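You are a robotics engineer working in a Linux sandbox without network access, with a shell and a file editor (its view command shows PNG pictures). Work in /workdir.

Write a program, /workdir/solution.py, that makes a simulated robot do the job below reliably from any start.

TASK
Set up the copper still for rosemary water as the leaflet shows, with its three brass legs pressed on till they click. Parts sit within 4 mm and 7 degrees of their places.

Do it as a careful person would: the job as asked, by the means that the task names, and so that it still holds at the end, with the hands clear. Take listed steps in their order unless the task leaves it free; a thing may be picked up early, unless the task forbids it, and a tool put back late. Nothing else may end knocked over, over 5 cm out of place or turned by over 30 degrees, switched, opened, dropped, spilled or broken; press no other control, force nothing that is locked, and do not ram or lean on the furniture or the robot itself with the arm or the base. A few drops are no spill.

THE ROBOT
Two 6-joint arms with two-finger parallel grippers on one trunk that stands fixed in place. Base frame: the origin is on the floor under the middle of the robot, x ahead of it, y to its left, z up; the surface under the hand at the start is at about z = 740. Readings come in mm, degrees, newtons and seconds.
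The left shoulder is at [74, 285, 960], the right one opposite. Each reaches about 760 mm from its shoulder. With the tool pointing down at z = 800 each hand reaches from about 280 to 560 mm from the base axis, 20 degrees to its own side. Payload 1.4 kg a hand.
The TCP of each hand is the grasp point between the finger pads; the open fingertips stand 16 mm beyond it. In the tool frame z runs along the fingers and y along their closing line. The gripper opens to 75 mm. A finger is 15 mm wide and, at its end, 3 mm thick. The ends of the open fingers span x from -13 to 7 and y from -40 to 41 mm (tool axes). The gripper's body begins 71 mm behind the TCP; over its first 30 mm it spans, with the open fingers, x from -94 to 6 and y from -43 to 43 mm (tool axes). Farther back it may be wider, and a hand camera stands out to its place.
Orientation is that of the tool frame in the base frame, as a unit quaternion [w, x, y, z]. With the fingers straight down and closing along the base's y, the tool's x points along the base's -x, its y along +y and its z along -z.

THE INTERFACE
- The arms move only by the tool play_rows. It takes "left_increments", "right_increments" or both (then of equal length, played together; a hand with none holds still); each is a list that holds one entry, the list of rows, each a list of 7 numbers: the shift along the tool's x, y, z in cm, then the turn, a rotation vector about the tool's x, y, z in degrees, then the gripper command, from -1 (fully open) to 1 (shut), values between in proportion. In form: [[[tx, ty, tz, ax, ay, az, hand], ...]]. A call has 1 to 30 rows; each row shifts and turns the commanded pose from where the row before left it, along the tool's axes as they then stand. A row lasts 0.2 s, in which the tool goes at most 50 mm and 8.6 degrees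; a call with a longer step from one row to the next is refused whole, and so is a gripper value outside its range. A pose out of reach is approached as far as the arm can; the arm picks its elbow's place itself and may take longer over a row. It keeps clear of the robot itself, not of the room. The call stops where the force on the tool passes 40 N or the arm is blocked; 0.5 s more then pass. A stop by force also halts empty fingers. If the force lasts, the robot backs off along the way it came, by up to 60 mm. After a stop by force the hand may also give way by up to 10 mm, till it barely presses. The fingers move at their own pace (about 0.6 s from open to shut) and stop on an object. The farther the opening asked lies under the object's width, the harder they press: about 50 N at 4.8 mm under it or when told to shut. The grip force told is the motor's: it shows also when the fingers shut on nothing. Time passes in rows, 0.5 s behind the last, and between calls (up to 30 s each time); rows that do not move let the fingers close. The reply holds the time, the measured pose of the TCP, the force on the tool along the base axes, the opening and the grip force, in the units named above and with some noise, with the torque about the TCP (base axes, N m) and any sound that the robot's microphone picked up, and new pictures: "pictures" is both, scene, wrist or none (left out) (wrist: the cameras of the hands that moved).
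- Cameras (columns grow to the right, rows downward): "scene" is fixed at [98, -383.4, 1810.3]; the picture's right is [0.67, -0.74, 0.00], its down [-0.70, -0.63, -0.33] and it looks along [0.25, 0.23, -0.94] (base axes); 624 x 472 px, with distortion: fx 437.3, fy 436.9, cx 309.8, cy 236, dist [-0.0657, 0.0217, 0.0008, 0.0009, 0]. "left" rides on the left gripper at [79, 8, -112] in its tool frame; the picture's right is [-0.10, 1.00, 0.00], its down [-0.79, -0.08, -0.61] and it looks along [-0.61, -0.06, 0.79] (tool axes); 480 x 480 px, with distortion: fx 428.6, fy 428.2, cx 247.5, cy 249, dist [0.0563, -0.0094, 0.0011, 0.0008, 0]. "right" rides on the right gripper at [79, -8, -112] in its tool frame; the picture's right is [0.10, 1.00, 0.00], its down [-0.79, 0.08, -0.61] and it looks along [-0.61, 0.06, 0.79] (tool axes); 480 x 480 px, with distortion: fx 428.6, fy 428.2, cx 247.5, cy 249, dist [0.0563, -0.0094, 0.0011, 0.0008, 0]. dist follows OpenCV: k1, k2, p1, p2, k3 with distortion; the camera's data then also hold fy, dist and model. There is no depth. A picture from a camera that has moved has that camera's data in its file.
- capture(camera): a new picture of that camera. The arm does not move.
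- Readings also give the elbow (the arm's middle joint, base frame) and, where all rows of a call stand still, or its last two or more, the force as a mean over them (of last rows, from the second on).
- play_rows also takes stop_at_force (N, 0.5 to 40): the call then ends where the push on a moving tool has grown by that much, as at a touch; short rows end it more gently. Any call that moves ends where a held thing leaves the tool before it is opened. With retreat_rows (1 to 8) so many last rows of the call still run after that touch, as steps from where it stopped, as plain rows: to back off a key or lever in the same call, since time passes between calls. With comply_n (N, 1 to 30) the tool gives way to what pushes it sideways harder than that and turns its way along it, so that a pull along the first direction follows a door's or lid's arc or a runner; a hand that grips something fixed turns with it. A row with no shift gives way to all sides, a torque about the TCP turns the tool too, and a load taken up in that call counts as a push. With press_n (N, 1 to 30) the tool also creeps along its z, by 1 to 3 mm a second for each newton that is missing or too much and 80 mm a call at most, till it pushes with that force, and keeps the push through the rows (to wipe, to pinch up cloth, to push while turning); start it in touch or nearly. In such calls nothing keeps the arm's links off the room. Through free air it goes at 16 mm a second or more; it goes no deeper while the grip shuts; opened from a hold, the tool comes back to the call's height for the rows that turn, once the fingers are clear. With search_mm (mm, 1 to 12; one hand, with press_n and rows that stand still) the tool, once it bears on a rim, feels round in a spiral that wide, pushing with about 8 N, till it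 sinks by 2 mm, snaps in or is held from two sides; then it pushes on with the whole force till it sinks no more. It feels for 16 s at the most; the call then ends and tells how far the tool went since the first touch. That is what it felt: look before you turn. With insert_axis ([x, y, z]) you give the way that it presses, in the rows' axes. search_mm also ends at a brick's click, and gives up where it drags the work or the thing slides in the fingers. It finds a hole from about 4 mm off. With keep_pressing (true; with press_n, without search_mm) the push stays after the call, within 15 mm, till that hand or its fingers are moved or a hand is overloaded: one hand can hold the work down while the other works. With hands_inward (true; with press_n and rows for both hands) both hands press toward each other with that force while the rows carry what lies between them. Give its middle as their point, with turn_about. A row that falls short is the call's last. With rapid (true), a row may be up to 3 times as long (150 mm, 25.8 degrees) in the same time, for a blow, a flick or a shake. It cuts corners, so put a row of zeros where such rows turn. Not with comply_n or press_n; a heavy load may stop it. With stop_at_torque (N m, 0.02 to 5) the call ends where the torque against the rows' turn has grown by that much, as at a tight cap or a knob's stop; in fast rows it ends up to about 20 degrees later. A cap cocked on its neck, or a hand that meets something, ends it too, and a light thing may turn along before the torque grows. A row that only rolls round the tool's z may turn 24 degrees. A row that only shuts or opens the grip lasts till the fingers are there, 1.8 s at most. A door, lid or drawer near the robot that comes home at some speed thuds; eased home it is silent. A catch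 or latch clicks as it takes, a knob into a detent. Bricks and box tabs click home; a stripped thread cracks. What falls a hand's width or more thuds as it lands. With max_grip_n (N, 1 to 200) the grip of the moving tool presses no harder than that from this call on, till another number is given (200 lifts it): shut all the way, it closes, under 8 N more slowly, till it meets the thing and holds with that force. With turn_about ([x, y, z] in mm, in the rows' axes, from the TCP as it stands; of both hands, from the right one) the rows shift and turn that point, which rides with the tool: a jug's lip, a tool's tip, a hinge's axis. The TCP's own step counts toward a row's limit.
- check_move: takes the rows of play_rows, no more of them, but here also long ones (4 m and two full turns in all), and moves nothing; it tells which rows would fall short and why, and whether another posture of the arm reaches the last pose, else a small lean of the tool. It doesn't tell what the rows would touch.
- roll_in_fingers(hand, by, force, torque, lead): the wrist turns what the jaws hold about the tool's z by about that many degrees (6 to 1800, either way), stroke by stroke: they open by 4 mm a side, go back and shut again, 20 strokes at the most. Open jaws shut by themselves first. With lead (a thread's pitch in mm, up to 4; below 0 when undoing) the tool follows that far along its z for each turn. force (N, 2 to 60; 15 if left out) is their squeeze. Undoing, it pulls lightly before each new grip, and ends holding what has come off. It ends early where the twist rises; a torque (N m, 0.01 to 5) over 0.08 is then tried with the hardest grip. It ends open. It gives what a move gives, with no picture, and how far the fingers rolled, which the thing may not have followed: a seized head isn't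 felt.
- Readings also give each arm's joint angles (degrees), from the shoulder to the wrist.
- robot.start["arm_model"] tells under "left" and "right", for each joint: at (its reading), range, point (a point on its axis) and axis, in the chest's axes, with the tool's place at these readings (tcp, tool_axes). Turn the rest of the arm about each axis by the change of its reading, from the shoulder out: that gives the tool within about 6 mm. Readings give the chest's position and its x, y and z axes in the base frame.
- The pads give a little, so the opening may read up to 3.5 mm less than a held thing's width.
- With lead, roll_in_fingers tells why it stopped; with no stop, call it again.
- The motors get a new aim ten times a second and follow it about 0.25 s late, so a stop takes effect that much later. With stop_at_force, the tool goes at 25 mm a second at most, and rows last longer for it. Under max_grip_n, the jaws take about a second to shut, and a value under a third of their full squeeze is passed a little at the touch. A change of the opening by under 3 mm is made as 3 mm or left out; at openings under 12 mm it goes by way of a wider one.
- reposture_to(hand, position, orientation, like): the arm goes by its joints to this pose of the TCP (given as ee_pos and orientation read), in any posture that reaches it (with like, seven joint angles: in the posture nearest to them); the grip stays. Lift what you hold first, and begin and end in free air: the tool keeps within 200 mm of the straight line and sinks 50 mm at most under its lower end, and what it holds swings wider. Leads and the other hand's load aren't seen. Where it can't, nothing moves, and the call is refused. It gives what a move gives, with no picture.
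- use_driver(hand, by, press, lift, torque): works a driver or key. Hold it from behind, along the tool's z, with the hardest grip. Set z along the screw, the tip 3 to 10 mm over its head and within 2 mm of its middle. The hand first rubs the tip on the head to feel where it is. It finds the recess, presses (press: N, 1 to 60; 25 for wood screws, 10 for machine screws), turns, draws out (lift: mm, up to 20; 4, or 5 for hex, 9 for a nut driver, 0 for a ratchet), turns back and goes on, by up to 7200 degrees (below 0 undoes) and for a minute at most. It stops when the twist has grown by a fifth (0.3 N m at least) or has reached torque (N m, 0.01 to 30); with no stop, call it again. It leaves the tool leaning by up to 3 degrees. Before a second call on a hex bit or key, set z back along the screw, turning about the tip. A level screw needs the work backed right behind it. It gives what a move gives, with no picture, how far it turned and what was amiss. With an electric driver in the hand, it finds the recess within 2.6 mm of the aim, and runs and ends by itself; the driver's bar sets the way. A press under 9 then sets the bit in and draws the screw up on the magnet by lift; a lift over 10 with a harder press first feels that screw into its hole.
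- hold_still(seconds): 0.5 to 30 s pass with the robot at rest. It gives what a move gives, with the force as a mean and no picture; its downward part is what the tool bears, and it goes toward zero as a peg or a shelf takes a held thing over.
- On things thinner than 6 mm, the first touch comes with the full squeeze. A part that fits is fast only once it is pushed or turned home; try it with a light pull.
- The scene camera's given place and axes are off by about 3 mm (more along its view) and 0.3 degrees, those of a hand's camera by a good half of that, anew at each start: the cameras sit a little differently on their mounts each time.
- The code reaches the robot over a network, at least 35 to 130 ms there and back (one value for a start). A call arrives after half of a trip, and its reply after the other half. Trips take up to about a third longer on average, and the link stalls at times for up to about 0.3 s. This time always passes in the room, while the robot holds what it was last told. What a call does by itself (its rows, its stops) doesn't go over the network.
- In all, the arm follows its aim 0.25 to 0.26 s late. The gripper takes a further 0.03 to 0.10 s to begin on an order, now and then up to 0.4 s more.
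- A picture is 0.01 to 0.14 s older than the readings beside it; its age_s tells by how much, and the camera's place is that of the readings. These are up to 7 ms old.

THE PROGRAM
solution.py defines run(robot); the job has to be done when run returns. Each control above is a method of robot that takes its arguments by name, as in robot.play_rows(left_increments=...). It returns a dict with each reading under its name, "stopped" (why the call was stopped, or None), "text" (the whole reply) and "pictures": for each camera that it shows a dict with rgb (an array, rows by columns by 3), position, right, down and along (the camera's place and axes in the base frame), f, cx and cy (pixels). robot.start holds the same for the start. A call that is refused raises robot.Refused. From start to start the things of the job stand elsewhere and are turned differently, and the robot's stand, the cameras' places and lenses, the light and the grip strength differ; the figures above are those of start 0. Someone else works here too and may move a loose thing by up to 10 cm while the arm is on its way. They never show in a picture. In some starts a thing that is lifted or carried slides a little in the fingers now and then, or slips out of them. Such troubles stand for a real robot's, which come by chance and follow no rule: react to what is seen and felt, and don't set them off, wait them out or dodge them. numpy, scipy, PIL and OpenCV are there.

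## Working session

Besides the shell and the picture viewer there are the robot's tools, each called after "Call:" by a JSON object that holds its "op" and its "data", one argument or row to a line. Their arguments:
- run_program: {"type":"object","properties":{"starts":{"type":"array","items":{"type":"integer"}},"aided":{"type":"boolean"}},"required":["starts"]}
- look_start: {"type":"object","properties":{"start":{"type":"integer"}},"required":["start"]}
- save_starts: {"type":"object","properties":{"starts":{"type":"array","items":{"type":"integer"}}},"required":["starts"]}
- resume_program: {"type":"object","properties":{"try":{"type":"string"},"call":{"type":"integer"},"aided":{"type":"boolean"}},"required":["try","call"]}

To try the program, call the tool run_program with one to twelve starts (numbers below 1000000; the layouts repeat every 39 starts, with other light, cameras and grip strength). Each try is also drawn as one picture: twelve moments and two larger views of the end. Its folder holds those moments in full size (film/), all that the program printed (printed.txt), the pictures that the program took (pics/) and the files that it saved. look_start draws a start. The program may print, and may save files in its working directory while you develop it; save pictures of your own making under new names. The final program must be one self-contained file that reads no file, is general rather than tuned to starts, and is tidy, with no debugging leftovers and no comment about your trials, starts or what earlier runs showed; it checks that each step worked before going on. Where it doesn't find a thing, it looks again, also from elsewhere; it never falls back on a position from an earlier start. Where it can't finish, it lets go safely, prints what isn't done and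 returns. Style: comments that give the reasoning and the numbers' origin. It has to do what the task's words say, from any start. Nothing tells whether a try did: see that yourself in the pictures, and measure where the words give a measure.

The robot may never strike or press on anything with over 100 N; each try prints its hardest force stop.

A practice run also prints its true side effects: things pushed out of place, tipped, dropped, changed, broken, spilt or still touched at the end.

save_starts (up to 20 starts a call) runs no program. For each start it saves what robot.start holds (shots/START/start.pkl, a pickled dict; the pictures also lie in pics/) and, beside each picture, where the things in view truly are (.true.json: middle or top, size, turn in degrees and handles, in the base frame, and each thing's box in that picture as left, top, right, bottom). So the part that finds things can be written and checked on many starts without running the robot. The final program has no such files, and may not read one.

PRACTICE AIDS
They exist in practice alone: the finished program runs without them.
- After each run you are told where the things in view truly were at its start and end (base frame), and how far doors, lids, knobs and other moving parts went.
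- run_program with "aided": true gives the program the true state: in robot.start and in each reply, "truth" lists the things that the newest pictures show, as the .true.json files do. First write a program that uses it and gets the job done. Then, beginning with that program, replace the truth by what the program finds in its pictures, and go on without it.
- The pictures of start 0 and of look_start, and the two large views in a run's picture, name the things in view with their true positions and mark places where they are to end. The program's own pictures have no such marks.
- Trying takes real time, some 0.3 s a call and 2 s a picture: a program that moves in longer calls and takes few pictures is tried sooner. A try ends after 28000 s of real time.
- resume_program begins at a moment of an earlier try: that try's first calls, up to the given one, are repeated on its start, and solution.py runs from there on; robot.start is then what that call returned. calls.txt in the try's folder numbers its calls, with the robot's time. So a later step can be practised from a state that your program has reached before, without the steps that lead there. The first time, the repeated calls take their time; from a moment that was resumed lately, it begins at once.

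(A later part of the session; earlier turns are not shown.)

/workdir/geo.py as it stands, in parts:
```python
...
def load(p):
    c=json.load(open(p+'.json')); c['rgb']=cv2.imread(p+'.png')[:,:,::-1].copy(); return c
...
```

Call:
{"op": "run_program", "data": {
  "starts": [15],
  "aided": true
}}

```text
start 15: the program ran to its end; ended at 136 s after 90 calls; force stops 0; side effects: none; picture: runs/004_start15/film.png
truly, at the start (base frame, mm): still plinth middle [493.0, -40.0, 764.0], turned -90.0 degrees; copper boiler middle [553.0, 182.0, 783.0], turned -90.0 degrees; red seal middle [438.0, 185.0, 753.0], turned -90.0 degrees; copper column middle [574.0, 353.0, 779.0], turned -179.0 degrees; herb basket middle [346.0, 192.0, 780.0], turned -90.0 degrees; red seal middle [393.0, 290.0, 753.0], turned 164.0 degrees; copper dome middle [490.0, 315.0, 779.0], turned 164.0 degrees; blue bottle middle [323.0, -221.0, 775.0], turned -180.0 degrees; drip cone middle [334.0, -468.0, 756.0], turned -66.0 degrees; cooler cradle middle [589.0, -277.0, 756.0], turned -92.0 degrees; copper cooler middle [616.0, -426.0, 778.0], turned 158.0 degrees; copper coil middle [541.0, -470.0, 787.0], turned 176.0 degrees; arched pipe middle [353.0, -40.0, 785.0], turned -90.0 degrees; dial thermometer middle [484.0, -403.0, 763.0], turned 156.0 degrees; brass leg middle [433.0, -230.0, 798.0], turned -90.0 degrees; brass leg middle [433.0, -276.0, 798.0], turned -90.0 degrees
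truly, at the end (base frame, mm): still plinth middle [493.0, -40.0, 764.0], turned -90.0 degrees; copper boiler middle [555.0, 182.0, 783.0], turned -90.0 degrees; red seal middle [438.0, 185.0, 753.0], turned -90.0 degrees; copper column middle [574.0, 353.0, 779.0], turned -179.0 degrees; herb basket middle [346.0, 192.0, 780.0], turned -90.0 degrees; red seal middle [393.0, 290.0, 753.0], turned 164.0 degrees; copper dome middle [490.0, 315.0, 779.0], turned 164.0 degrees; blue bottle middle [323.0, -221.0, 775.0], turned -180.0 degrees; drip cone middle [334.0, -468.0, 756.0], turned -66.0 degrees; cooler cradle middle [589.0, -277.0, 756.0], turned -92.0 degrees; copper cooler middle [616.0, -426.0, 778.0], turned 157.0 degrees; copper coil middle [541.0, -470.0, 787.0], turned 176.0 degrees; arched pipe middle [353.0, -40.0, 785.0], turned -90.0 degrees; brass leg middle [433.0, -230.0, 798.0], turned -90.0 degrees; brass leg middle [433.0, -276.0, 798.0], turned -90.0 degrees; brass leg middle [433.0, -322.0, 798.0], turned -90.0 degrees
.9  0.1] [37.4, 14.0, 0.0, 119.5, 20.5, 90.2, 0.4] [-0.5, 1.3, 1.6] None 114.3
arched pipe 0
right [357. -77. 851.] err [-0.6 -1.  -0.9] [ 0.3 -0.4  0.2] [36.8, 35.8, 0.0, 87.3, 56.4, 90.0, -0.3] [-3.2, -2.0, 0.2] None 115.9
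arched pipe -25
right [363.4 -72.2 847. ] err [ 1.5 -1.9  1.3] [ 3.9 -5.2  0.2] [36.6, 59.2, 0.0, 51.9, 87.2, 90.1, -0.4] [-4.3, -3.7, -0.3] None 117.3
right [np.float64(363.38286941882836), np.float64(-72.20398883227904), 930] err [  1.5  -1.8 -81.5] [ 3.9 -5.2  0.2] [36.7, 59.2, 0.0, 51.9, 87.3, 90.1, -0.4] [-1.4, -0.5, 0.3] None 118.0
arched pipe 25
right [np.float64(350.260474978056), np.float64(-2.8049744251986697), 930] err [ 0.7 -4.6 -6.3] [-1.6  1.2 -0.4] [45.2, 20.2, 0.0, 94.0, 42.8, 90.2, -0.1] [1.3, 1.9, 0.3] None 120.0
right [350.3  -2.8 851.2] err [ 2.6  1.9 12.9] [ 1.1 -1.4 -0.2] [45.7, 22.4, 0.0, 106.1, 24.7, 90.3, 0.2] [0.3, -0.8, 2.3] None 121.2
arched pipe 0
right [356.5   3.6 851. ] err [-0.4  1.7 -3.9] [ 0.3 -0.   0.4] [45.9, 49.2, 0.0, 64.7, 65.8, 89.9, -0.2] [-0.9, -0.5, 0.4] None 122.7
arched pipe -25
right [362.1   9.3 847. ] err [-5.1 -2.8 -1.4] [ 11.1 -10.3   0.6] [45.9, 64.8, 0.0, 38.4, 86.6, 89.8, -0.4] [-5.0, -6.1, -0.7] None 123.9
right [np.float64(362.0719985120435), np.float64(9.288735677860199), 930] err [ -4.8  -2.9 -84.1] [ 11.1 -10.3   0.6] [45.8, 64.8, 0.0, 38.4, 86.6, 89.8, -0.4] [-1.6, -2.0, -0.4] None 124.6
right [280, np.int64(-300), 980] err [2.4 2.1 6.2] [-1.4  0.3 -0.3] [1.2, -0.9, 0.0, 104.2, 77.1, 91.3, 1.7] [3.2, -0.2, 0.7] None 127.2
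brass leg 25
right [np.float64(429.14644588825803), np.float64(-230.72318709871834), 930] err [-5.5 -1.3  4.5] [ 0.  -0.2 -0.6] [10.7, 8.8, 0.0, 106.4, 39.6, 90.3, 0.6] [2.6, 1.3, 1.0] None 129.0
right [ 429.1 -230.7  881.2] err [-0.3 -0.7  1.6] [-0.1 -0.1 -0.2] [10.6, 13.3, 0.0, 113.3, 28.3, 90.1, 0.1] [-0.2, -0.5, 1.5] None 130.1
brass leg 0
right [ 437.9 -229.1  881. ] err [-0.3  1.2 -4.3] [ 0.3 -0.4  0.6] [10.8, 37.2, 0.0, 78.6, 63.7, 89.8, -0.4] [-4.3, -1.9, -0.8] None 131.7
brass leg -25
right [ 445.8 -227.6  877. ] err [-2.7  0.9  0.6] [  2.5 -11.5   0.5] [10.8, 54.8, 0.0, 51.4, 87.0, 89.8, -0.4] [-9.2, -0.7, -1.9] None 132.8
right [np.float64(445.76113081200987), np.float64(-227.60514971356383), 930] err [ -2.6   1.  -52.2] [  2.6 -11.6   0.4] [10.8, 54.8, 0.0, 51.4, 87.0, 89.7, -0.4] [-5.1, -1.0, -0.7] None 133.6
right [280, np.int64(-300), 980] err [ 3.6  3.7 -1.5] [-0.1  1.   0. ] [0.9, -0.1, 0.0, 105.2, 75.9, 90.1, 0.9] [1.4, 0.3, 0.6] None 135.6
```

```bash
cd /workdir; ls runs; ls runs/004_start15/pics | grep png | tr '\n' ' '; python3 -c "
from PIL import Image
import glob
fs=sorted(glob.glob('runs/004_start15/pics/*.png'))[6:]
print(len(fs))
for g in range(0,len(fs),12):
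  W=Image.new('RGB',(480*4,480*3))
  for k,f in enumerate(fs[g:g+12]): W.paste(Image.open(f).rotate(180).point(lambda v:min(255,int(v*1.4))),((k//3)*480,(k%3)*480))
  W.save(f'v/p{g//12}.png')
"
```

```text
003_start0
004_start15
000_left.png 000_right.png 000_scene.png 002_right.png 002_scene.png 004_right.png 005_right.png 007_right.png 010_left.png 012_left.png 013_left.png 018_left.png 019_left.png 021_left.png 026_left.png 027_left.png 028_left.png 033_left.png 035_left.png 036_left.png 041_left.png 042_left.png 043_left.png 048_left.png 050_left.png 051_left.png 056_right.png 057_right.png 059_right.png 064_right.png 065_right.png 066_right.png 071_right.png 073_right.png 074_right.png 079_right.png 080_right.png 081_right.png 087_right.png 088_right.png 089_right.png 094_right.png 095_right.png 096_right.png 100_right.png 101_right.png 102_right.png 107_right.png 108_right.png 110_right.png 44
```

View /workdir/v/p0.png

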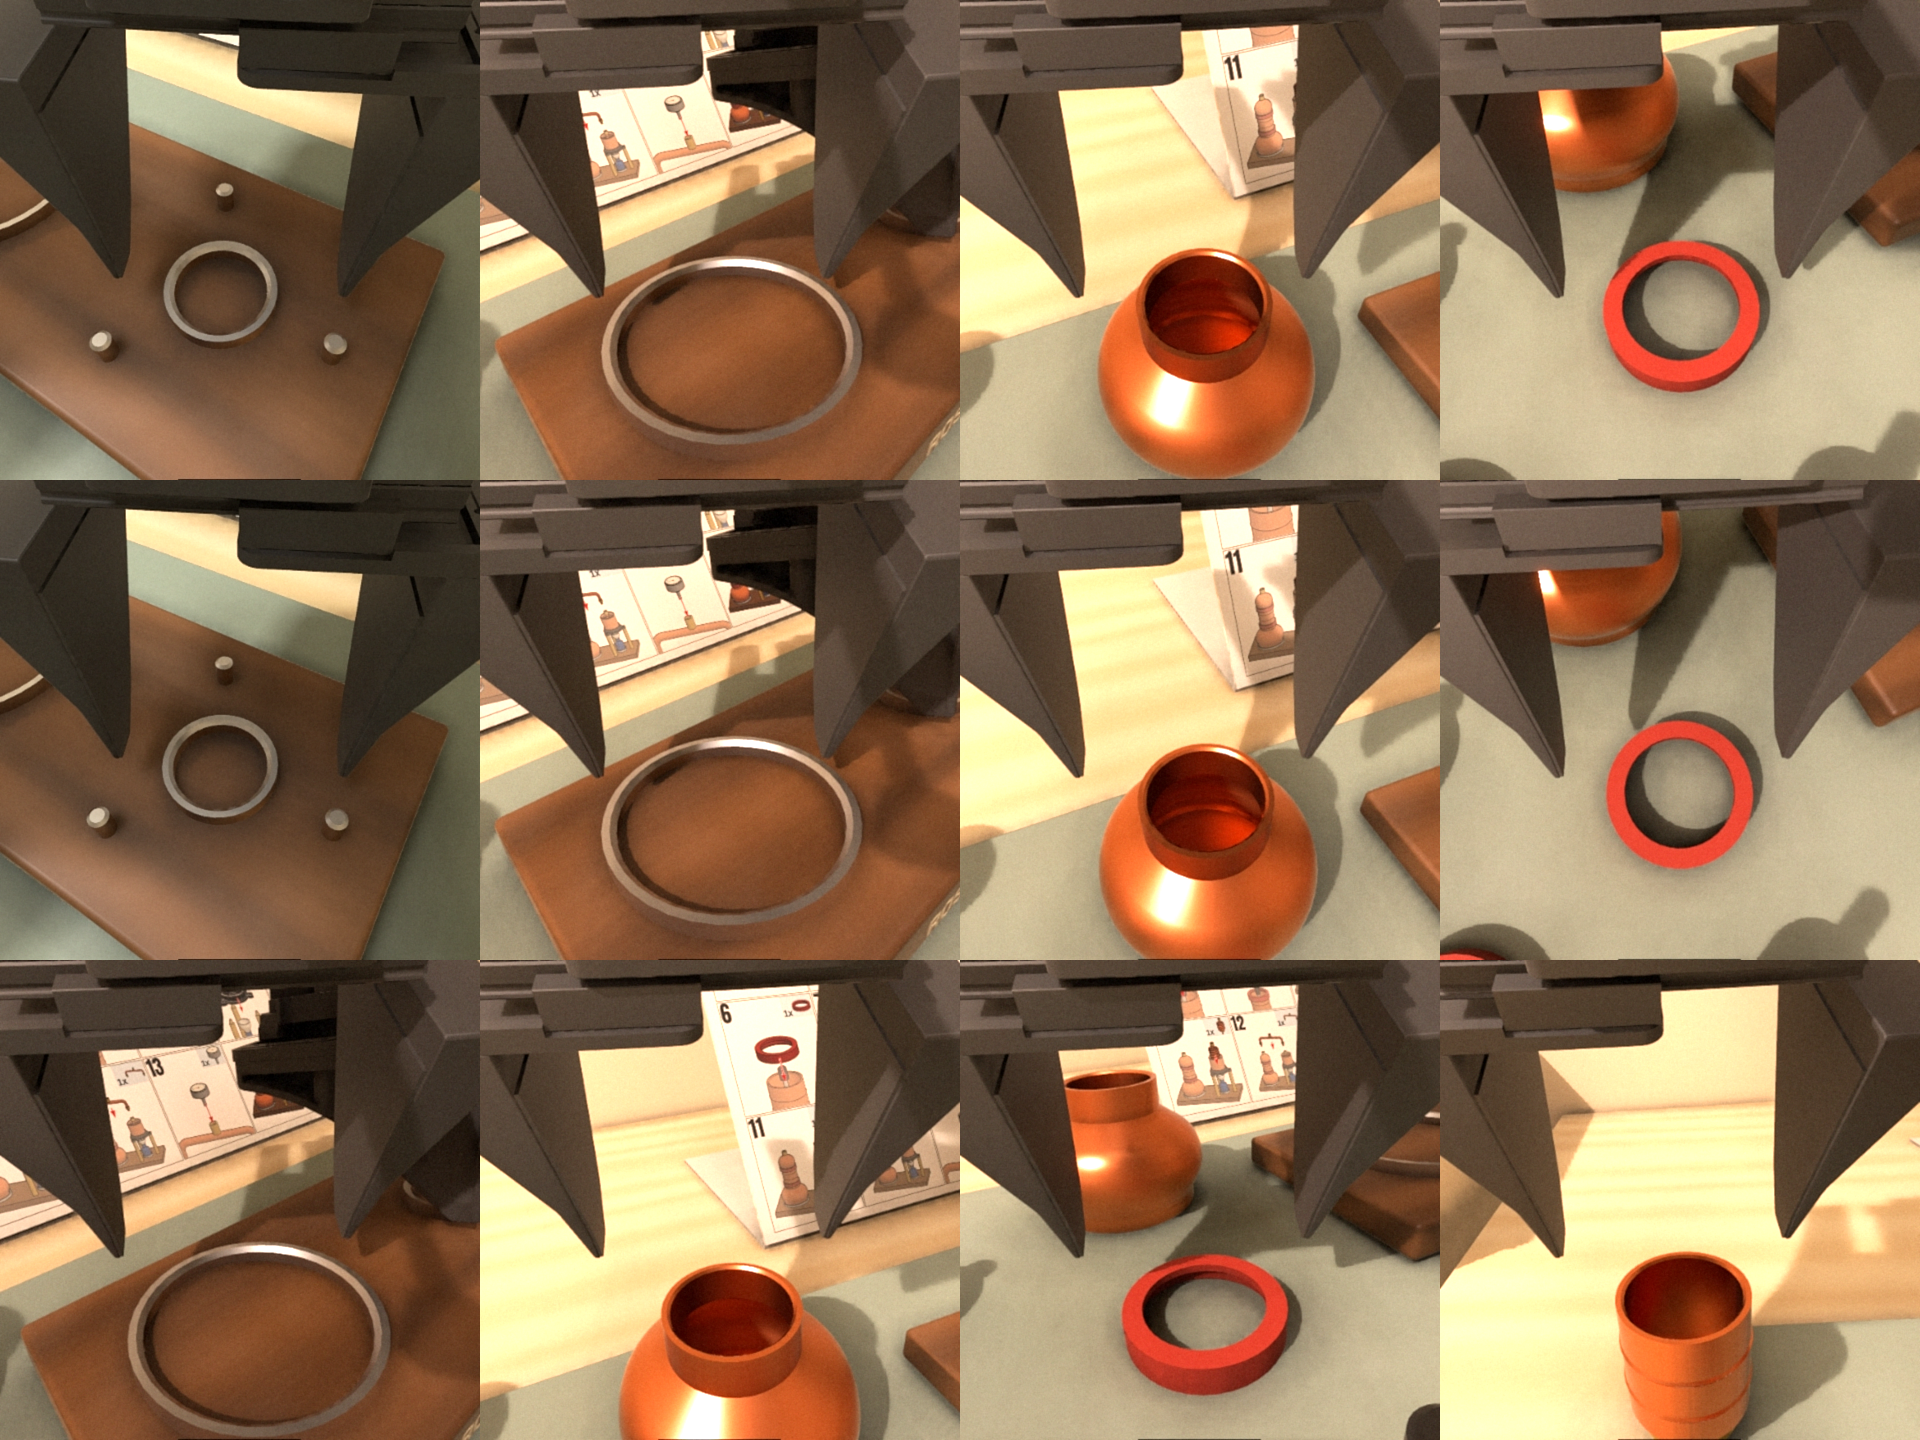

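View /workdir/v/p1.png

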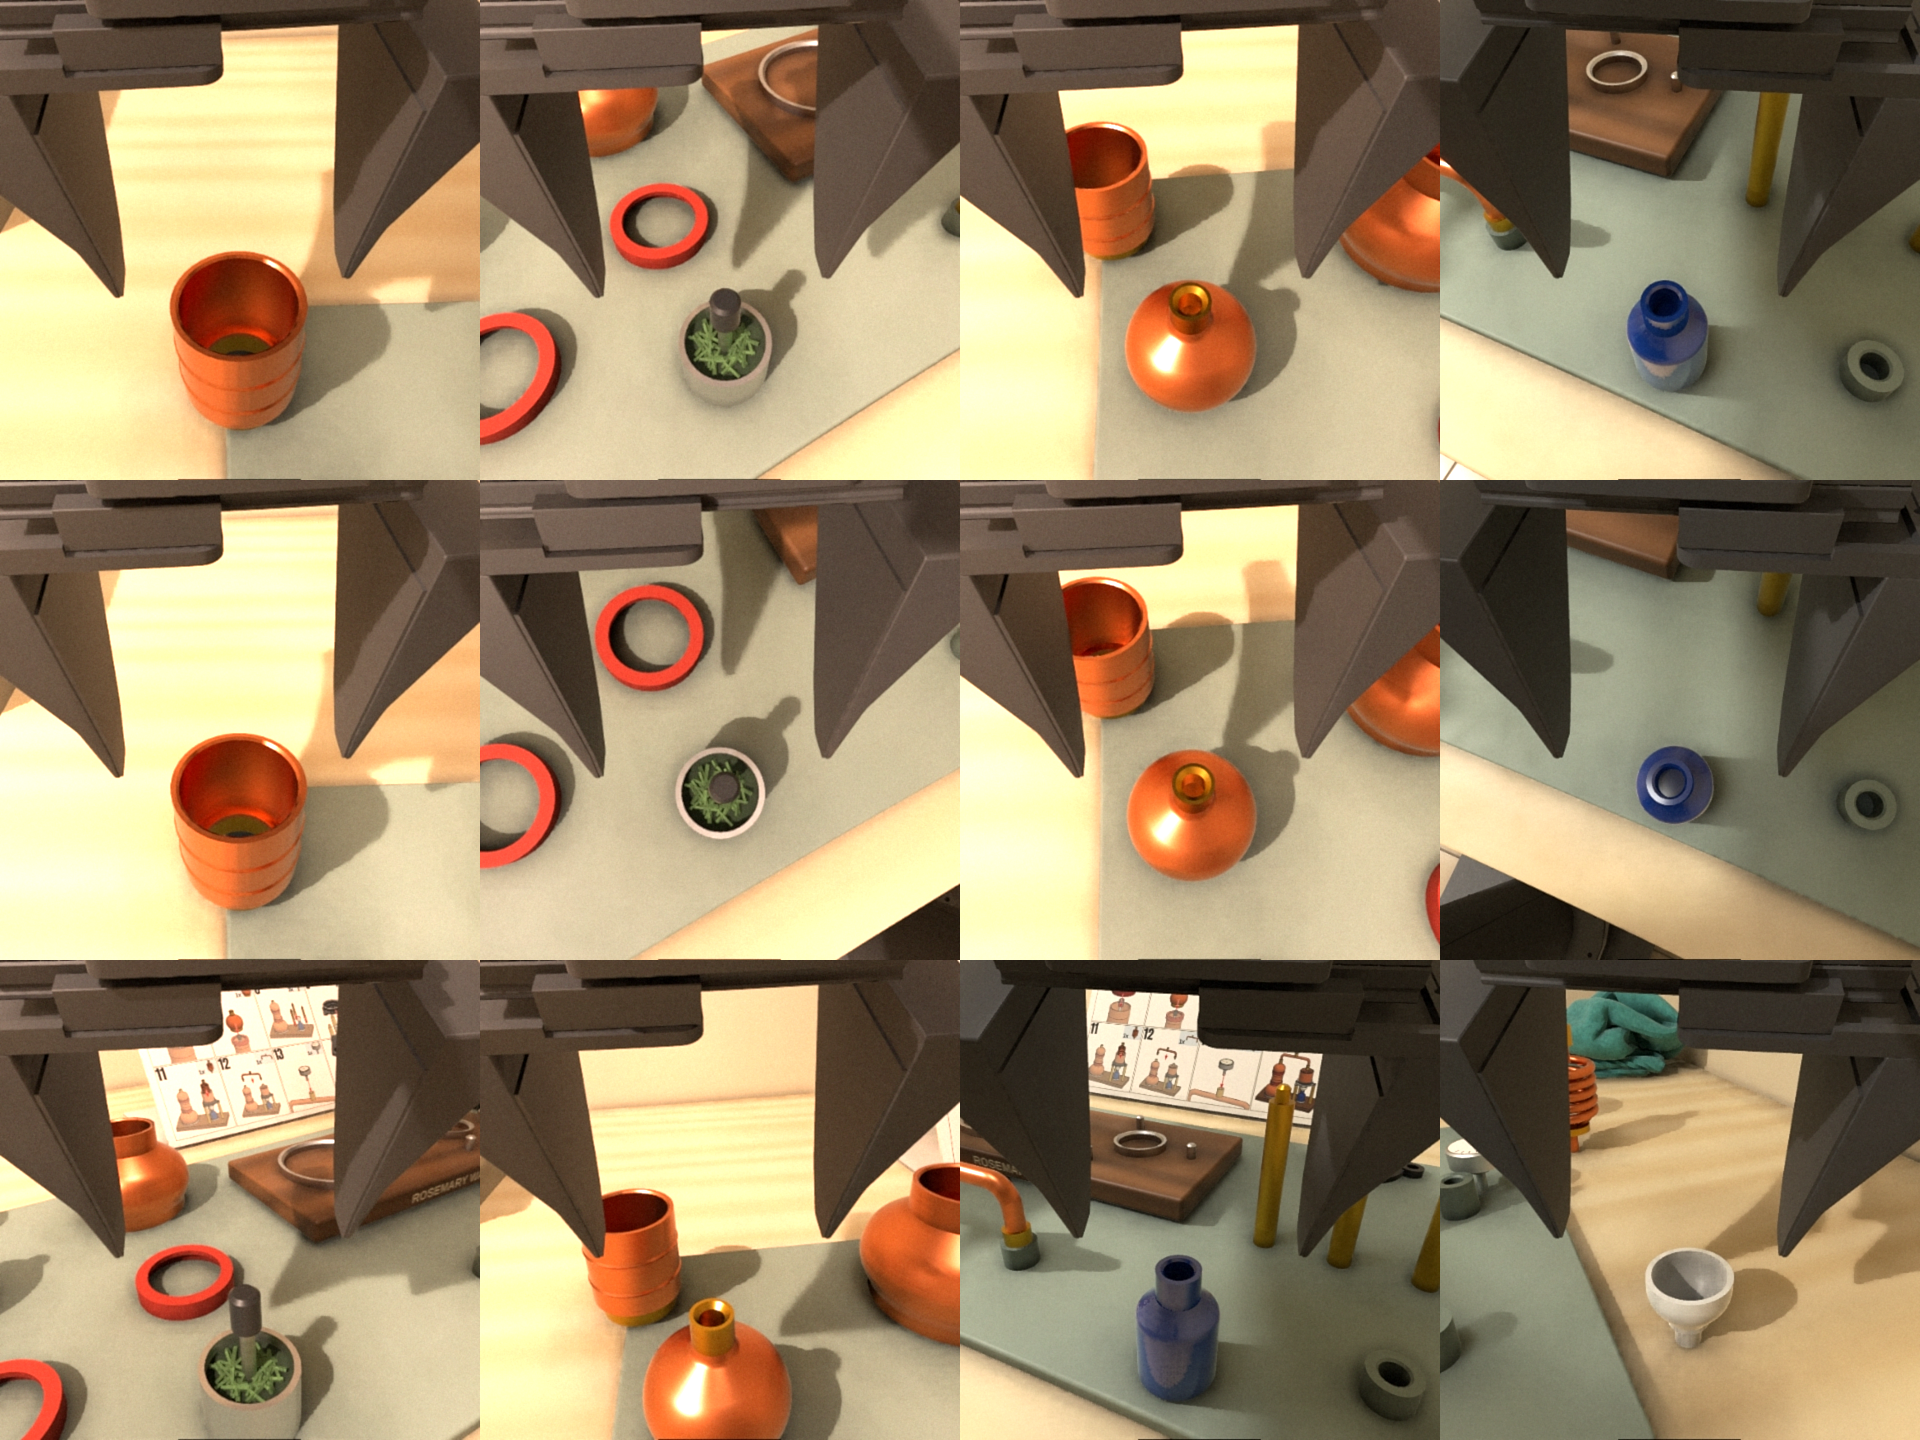

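View /workdir/v/p2.png

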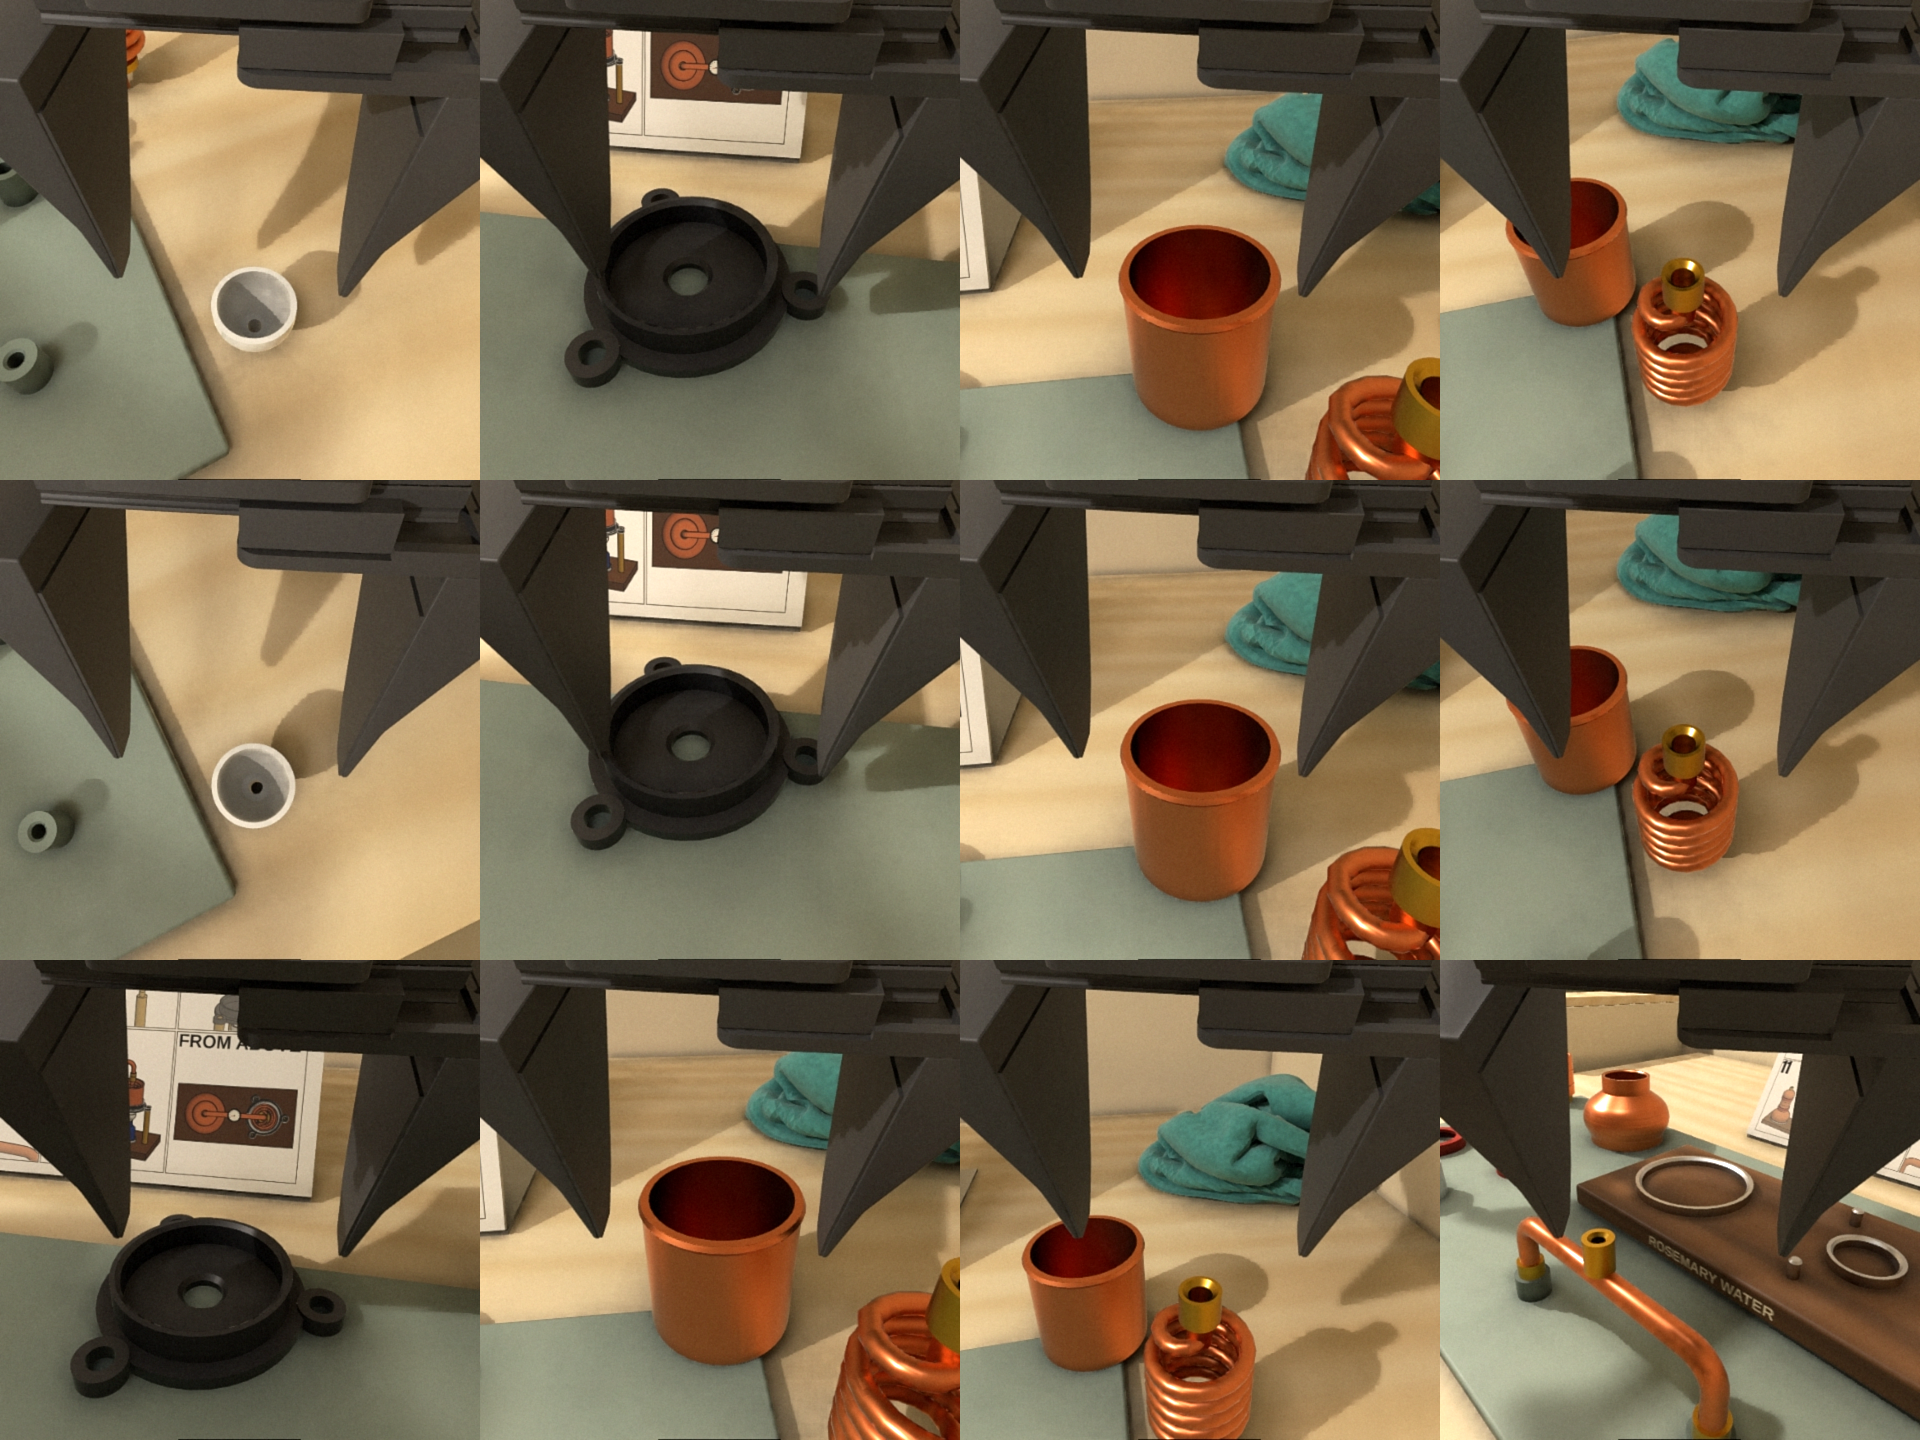

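View /workdir/v/p3.png

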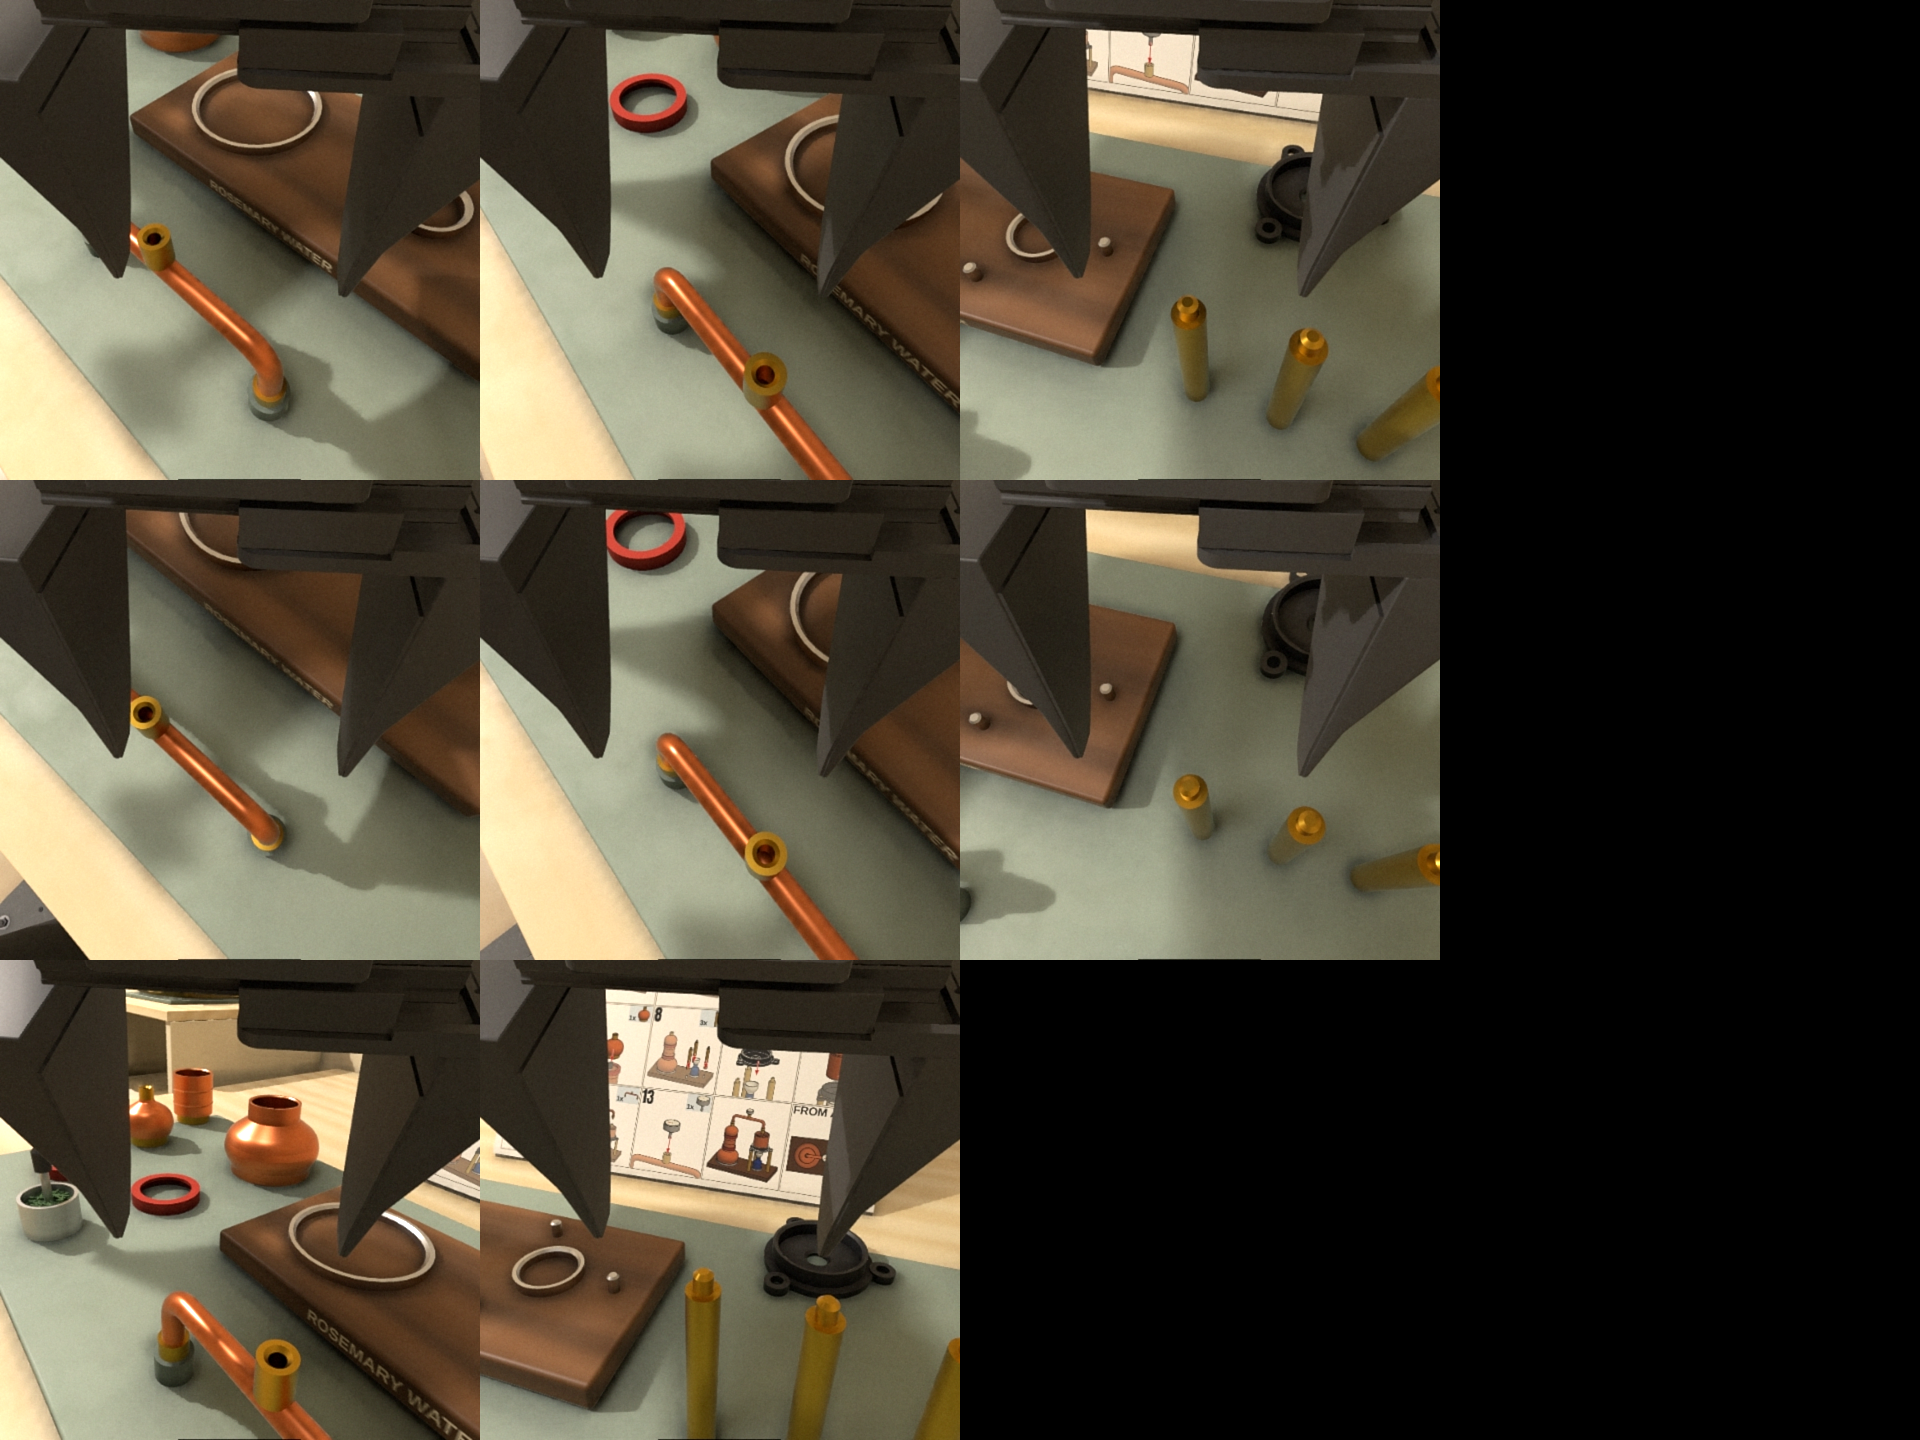

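```bash
cd /workdir; mkdir -p exp; cat > exp/base.py <<'E'
import numpy as np, time, os, sys, json, pickle
from scipy.spatial.transform import Rotation as Rot
np.set_printoptions(precision=2,suppress=True,linewidth=200)
DOWN=np.diag([-1.,1,-1])
def rot(v): return Rot.from_rotvec(np.radians(v)).as_matrix()
def pose(r,h):
    q=r[h+'_orientation']; return np.array(r[h+'_ee_pos']),Rot.from_quat([q[1],q[2],q[3],q[0]]).as_matrix()
def rows(p0,R0,p1,R1,g,step=40,ang=8):
    rv=Rot.from_matrix(R0.T@R1).as_rotvec()
    n=int(max(1,np.ceil(np.linalg.norm(p1-p0)/step),np.ceil(np.degrees(np.linalg.norm(rv))/ang)))
    out=[];R=R0
    for i in range(n):
        out.append([*(R.T@(p1-p0)/n/10),*np.degrees(rv/n),g]); R=R@Rot.from_rotvec(rv/n).as_matrix()
    return [[float(x) for x in r] for r in out]
E
cat exp/base.py > solution.py; cat >> solution.py <<'E'
def run(robot):
    r=robot.start; h='right'
    def show(tag):
        p,R=pose(r,h); print(tag,p,Rot.from_matrix(R@DOWN.T).as_rotvec(degrees=True),r[h+'_joint angles'],r[h+'_force'],r['stopped'],r['t'])
    def play(rw,tag,**kw):
        nonlocal r
        r=robot.play_rows(right_increments=[rw],**kw); show(tag)
    p,R=pose(r,h)
    play(rows(p,R,np.array([450,-180,930.]),DOWN,-1),'go')
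    for ax,nm in ((2,'z'),(0,'x'),(1,'y')):
        for s in (1,-1):
            for i in range(12):
                row=[0.]*6+[-1]; row[ax]=0.15*s
                play([row],f'{nm}{s}')
    for s in (5,10,20,-5,-10,-20):
        play([[0,0,s/10,0,0,0,-1]],f'z step {s}')
        play([[0,0,0,0,0,0,-1]]*3,'  still')
E
cat > exp/kin_check.py <<'E'
import pickle,numpy as np
np.set_printoptions(precision=2,suppress=True,linewidth=200)
from scipy.spatial.transform import Rotation as Rot
for s in (0,1,7):
  d=pickle.load(open(f'shots/{s}/start.pkl','rb'))
  for h in ('left','right'):
    m=d['arm_model'][h]; idx=[0,1,3,4,5,6]
    P=np.array(m['point'])[idx];A=np.array(m['axis'])[idx];q=np.array(m['at'])[idx]
    A/=np.linalg.norm(A,axis=1)[:,None]
    tcp=np.array(m['tcp']);T=np.array(m['tool_axes'])
    tgt=np.array([0,0,90,90,90,0.])
    for j in range(6):
        R=Rot.from_rotvec(A[j]*np.radians(tgt[j]-q[j])).as_matrix()
        P[j+1:]=(P[j+1:]-P[j])@R.T+P[j];A[j+1:]=A[j+1:]@R.T;tcp=R@(tcp-P[j])+P[j];T=T@R.T
    print(s,h,P.ravel(),tcp); print('    ',A.ravel(),T.ravel())
E
python3 exp/kin_check.py
```

```text
0 left [ 60.   300.   -40.9   80.02 300.01   0.    80.01 299.94 263.96 325.04 299.97 324.02 364.55 300.01 249.93 324.96 300.   214.71] [280.98 299.98  83.72]
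     [ 0.  0. -1. -0.  1.  0. -0.  1. -0. -0.  1. -0.  1.  0. -0.  0. -0.  1.] [-1. -0.  0. -0.  1.  0. -0.  0. -1.]
0 right [  60.   -300.    -40.9    80.   -299.93    0.     79.96 -299.97  264.01  325.01 -299.98  323.98  364.5  -300.04  250.02  325.02 -299.97  214.75] [ 281.   -299.98   83.71]
     [ 0.  0.  1.  0.  1.  0.  0.  1. -0.  0.  1. -0. -1.  0.  0. -0.  0. -1.] [-1.  0.  0. -0.  1.  0. -0.  0. -1.]
1 left [ 60.   300.   -40.9   80.03 300.     0.    80.02 299.91 263.96 325.03 299.96 324.01 364.47 300.01 249.95 325.07 300.   214.71] [280.97 300.05  83.73]
     [ 0.  0. -1. -0.  1.  0. -0.  1. -0. -0.  1. -0.  1.  0. -0.  0. -0.  1.] [-1.  0.  0.  0.  1.  0. -0.  0. -1.]
1 right [  60.   -300.    -40.9    79.99 -300.02    0.     80.03 -299.98  263.99  324.97 -300.01  324.    364.47 -300.    250.02  325.   -299.96  214.69] [ 281.02 -300.01   83.66]
     [ 0.  0.  1. -0.  1.  0. -0.  1.  0. -0.  1. -0. -1. -0. -0.  0.  0. -1.] [-1. -0. -0. -0.  1.  0.  0.  0. -1.]
7 left [ 60.   300.   -40.9   80.01 299.99   0.    80.02 299.95 264.03 324.94 299.97 324.05 364.48 300.03 250.04 324.97 299.99 214.73] [281.01 299.99  83.73]
     [ 0.  0. -1. -0.  1.  0. -0.  1. -0. -0.  1.  0.  1.  0.  0. -0. -0.  1.] [-1. -0. -0. -0.  1. -0.  0.  0. -1.]
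7 right [  60.   -300.    -40.9    79.98 -300.02    0.     80.   -299.96  264.    325.01 -299.94  324.    364.46 -300.    250.02  324.99 -299.94  214.67] [ 281.03 -299.95   83.69]
     [ 0.  0.  1. -0.  1.  0. -0.  1. -0. -0.  1. -0. -1. -0. -0.  0.  0. -1.] [-1. -0. -0. -0.  1.  0.  0.  0. -1.]
```

Call:
{"op": "run_program", "data": {
  "starts": [15]
}}

```text
start 15: the program ran to its end; ended at 70 s after 85 calls; force stops 0; side effects: none; picture: runs/005_start15/film.png
truly, at the start (base frame, mm): still plinth middle [493.0, -40.0, 764.0], turned -90.0 degrees; copper boiler middle [553.0, 182.0, 783.0], turned -90.0 degrees; red seal middle [438.0, 185.0, 753.0], turned -90.0 degrees; copper column middle [574.0, 353.0, 779.0], turned -179.0 degrees; herb basket middle [346.0, 192.0, 780.0], turned -90.0 degrees; red seal middle [393.0, 290.0, 753.0], turned 164.0 degrees; copper dome middle [490.0, 315.0, 779.0], turned 164.0 degrees; blue bottle middle [323.0, -221.0, 775.0], turned -180.0 degrees; drip cone middle [334.0, -468.0, 756.0], turned -66.0 degrees; cooler cradle middle [589.0, -277.0, 756.0], turned -92.0 degrees; copper cooler middle [616.0, -426.0, 778.0], turned 158.0 degrees; copper coil middle [541.0, -470.0, 787.0], turned 176.0 degrees; arched pipe middle [353.0, -40.0, 785.0], turned -90.0 degrees; dial thermometer middle [484.0, -403.0, 763.0], turned 156.0 degrees; brass leg middle [433.0, -230.0, 798.0], turned -90.0 degrees; brass leg middle [433.0, -276.0, 798.0], turned -90.0 degrees
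truly, at the end (base frame, mm): still plinth middle [493.0, -40.0, 764.0], turned -90.0 degrees; copper boiler middle [553.0, 182.0, 783.0], turned -90.0 degrees; red seal middle [438.0, 185.0, 753.0], turned -90.0 degrees; copper column middle [574.0, 353.0, 779.0], turned -179.0 degrees; herb basket middle [346.0, 192.0, 780.0], turned -90.0 degrees; red seal middle [393.0, 290.0, 753.0], turned 164.0 degrees; copper dome middle [490.0, 315.0, 779.0], turned 164.0 degrees; blue bottle middle [323.0, -221.0, 775.0], turned -180.0 degrees; drip cone middle [334.0, -468.0, 756.0], turned -66.0 degrees; cooler cradle middle [589.0, -277.0, 756.0], turned -92.0 degrees; copper cooler middle [616.0, -426.0, 778.0], turned 158.0 degrees; copper coil middle [541.0, -470.0, 787.0], turned 176.0 degrees; arched pipe middle [353.0, -40.0, 785.0], turned -90.0 degrees; dial thermometer middle [484.0, -403.0, 763.0], turned 156.0 degrees; brass leg middle [433.0, -230.0, 798.0], turned -90.0 degrees; brass leg middle [433.0, -276.0, 798.0], turned -90.0 degrees
0] None 51.0
y-1 [ 451.9 -165.4  931.8] [ 0.57 -0.57  0.  ] [17.0, 43.5, 0.0, 55.5, 80.3, 89.7, 17.0] [0.5, 0.2, 0.0] None 51.8
y-1 [ 452.3 -166.4  931.9] [ 0.57 -0.57 -0.11] [16.9, 43.5, 0.0, 55.5, 80.2, 89.7, 17.0] [1.4, 1.4, 0.6] None 52.5
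y-1 [ 451.6 -167.9  931. ] [ 0.46 -0.34 -0.23] [16.7, 43.4, 0.0, 55.8, 80.3, 89.7, 16.9] [1.8, 1.0, 0.4] None 53.3
y-1 [ 450.6 -169.5  929.6] [ 0.34  0.   -0.23] [16.6, 43.4, 0.0, 56.2, 80.3, 89.7, 16.8] [1.6, 2.1, 0.1] None 54.0
y-1 [ 451.  -171.2  929.7] [ 0.34  0.   -0.23] [16.4, 43.4, 0.0, 56.2, 80.2, 89.7, 16.6] [1.8, 0.5, 0.8] None 54.8
y-1 [ 450.4 -173.1  928.4] [ 0.34  0.23 -0.23] [16.1, 43.4, 0.0, 56.6, 80.1, 89.7, 16.4] [7.3, 1.3, 2.0] None 55.8
y-1 [ 450.1 -174.8  927.8] [ 0.23  0.34 -0.23] [15.9, 43.4, 0.0, 56.7, 80.2, 89.7, 16.1] [2.6, 2.0, 1.2] None 56.5
y-1 [ 449.8 -176.6  926.6] [ 0.11  0.57 -0.23] [15.7, 43.4, 0.0, 57.0, 80.2, 89.7, 15.9] [2.5, 1.3, 0.4] None 57.3
y-1 [ 448.4 -178.5  925.2] [ 0.    1.03 -0.23] [15.6, 43.4, 0.0, 57.4, 80.2, 89.7, 15.7] [4.4, 2.0, 1.6] None 58.0
z step 5 [ 447.2 -178.7  920.1] [-0.11  1.38 -0.23] [15.6, 43.4, 0.0, 58.6, 79.3, 89.7, 15.8] [4.5, 1.2, 0.7] None 58.8
  still [ 447.1 -178.8  920.2] [-0.11  1.38 -0.23] [15.6, 43.4, 0.0, 58.6, 79.3, 89.7, 15.8] [3.7, 1.1, 0.6] None 60.0
z step 10 [ 446.2 -179.1  908.1] [-0.11  1.6  -0.23] [15.6, 43.4, 0.0, 61.5, 76.8, 89.7, 15.8] [5.2, 2.1, 0.6] None 60.7
  still [ 446.  -179.2  908. ] [-0.23  1.72 -0.23] [15.6, 43.4, 0.0, 61.5, 76.8, 89.7, 15.8] [4.6, 1.3, -0.4] None 61.9
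z step 20 [ 446.1 -179.   887.8] [-0.11  1.38 -0.23] [15.6, 43.5, 0.0, 65.9, 72.0, 89.7, 15.8] [5.7, 1.9, 0.8] None 62.6
  still [ 445.9 -179.1  887.9] [-0.11  1.49 -0.23] [15.6, 43.4, 0.0, 65.9, 72.1, 89.7, 15.8] [4.4, 2.4, 0.6] None 63.8
z step -5 [ 445.  -179.6  888.5] [-0.11  1.72 -0.23] [15.5, 43.4, 0.0, 65.9, 72.3, 89.7, 15.7] [-0.1, 0.4, -1.8] None 64.5
  still [ 445.8 -179.3  889.1] [-0.11  1.49 -0.23] [15.6, 43.4, 0.0, 65.8, 72.3, 89.7, 15.7] [1.0, 0.6, -1.9] None 65.7
z step -10 [ 447.5 -178.9  898.8] [ 0.    1.26 -0.23] [15.5, 43.4, 0.0, 63.6, 74.3, 89.7, 15.7] [0.0, 0.8, -1.9] None 66.4
  still [ 447.7 -178.8  898.9] [ 0.    1.15 -0.23] [15.5, 43.3, 0.0, 63.6, 74.2, 89.7, 15.7] [0.0, 0.3, -1.6] None 67.7
z step -20 [ 448.4 -178.6  921.3] [ 0.11  0.92 -0.23] [15.6, 43.1, 0.0, 58.7, 78.9, 89.7, 15.7] [-3.5, -0.3, -2.7] None 68.4
  still [ 449.3 -178.5  923.1] [ 0.11  0.57 -0.23] [15.5, 43.1, 0.0, 58.3, 79.1, 89.7, 15.7] [-1.6, 0.2, -2.1] None 69.6
```

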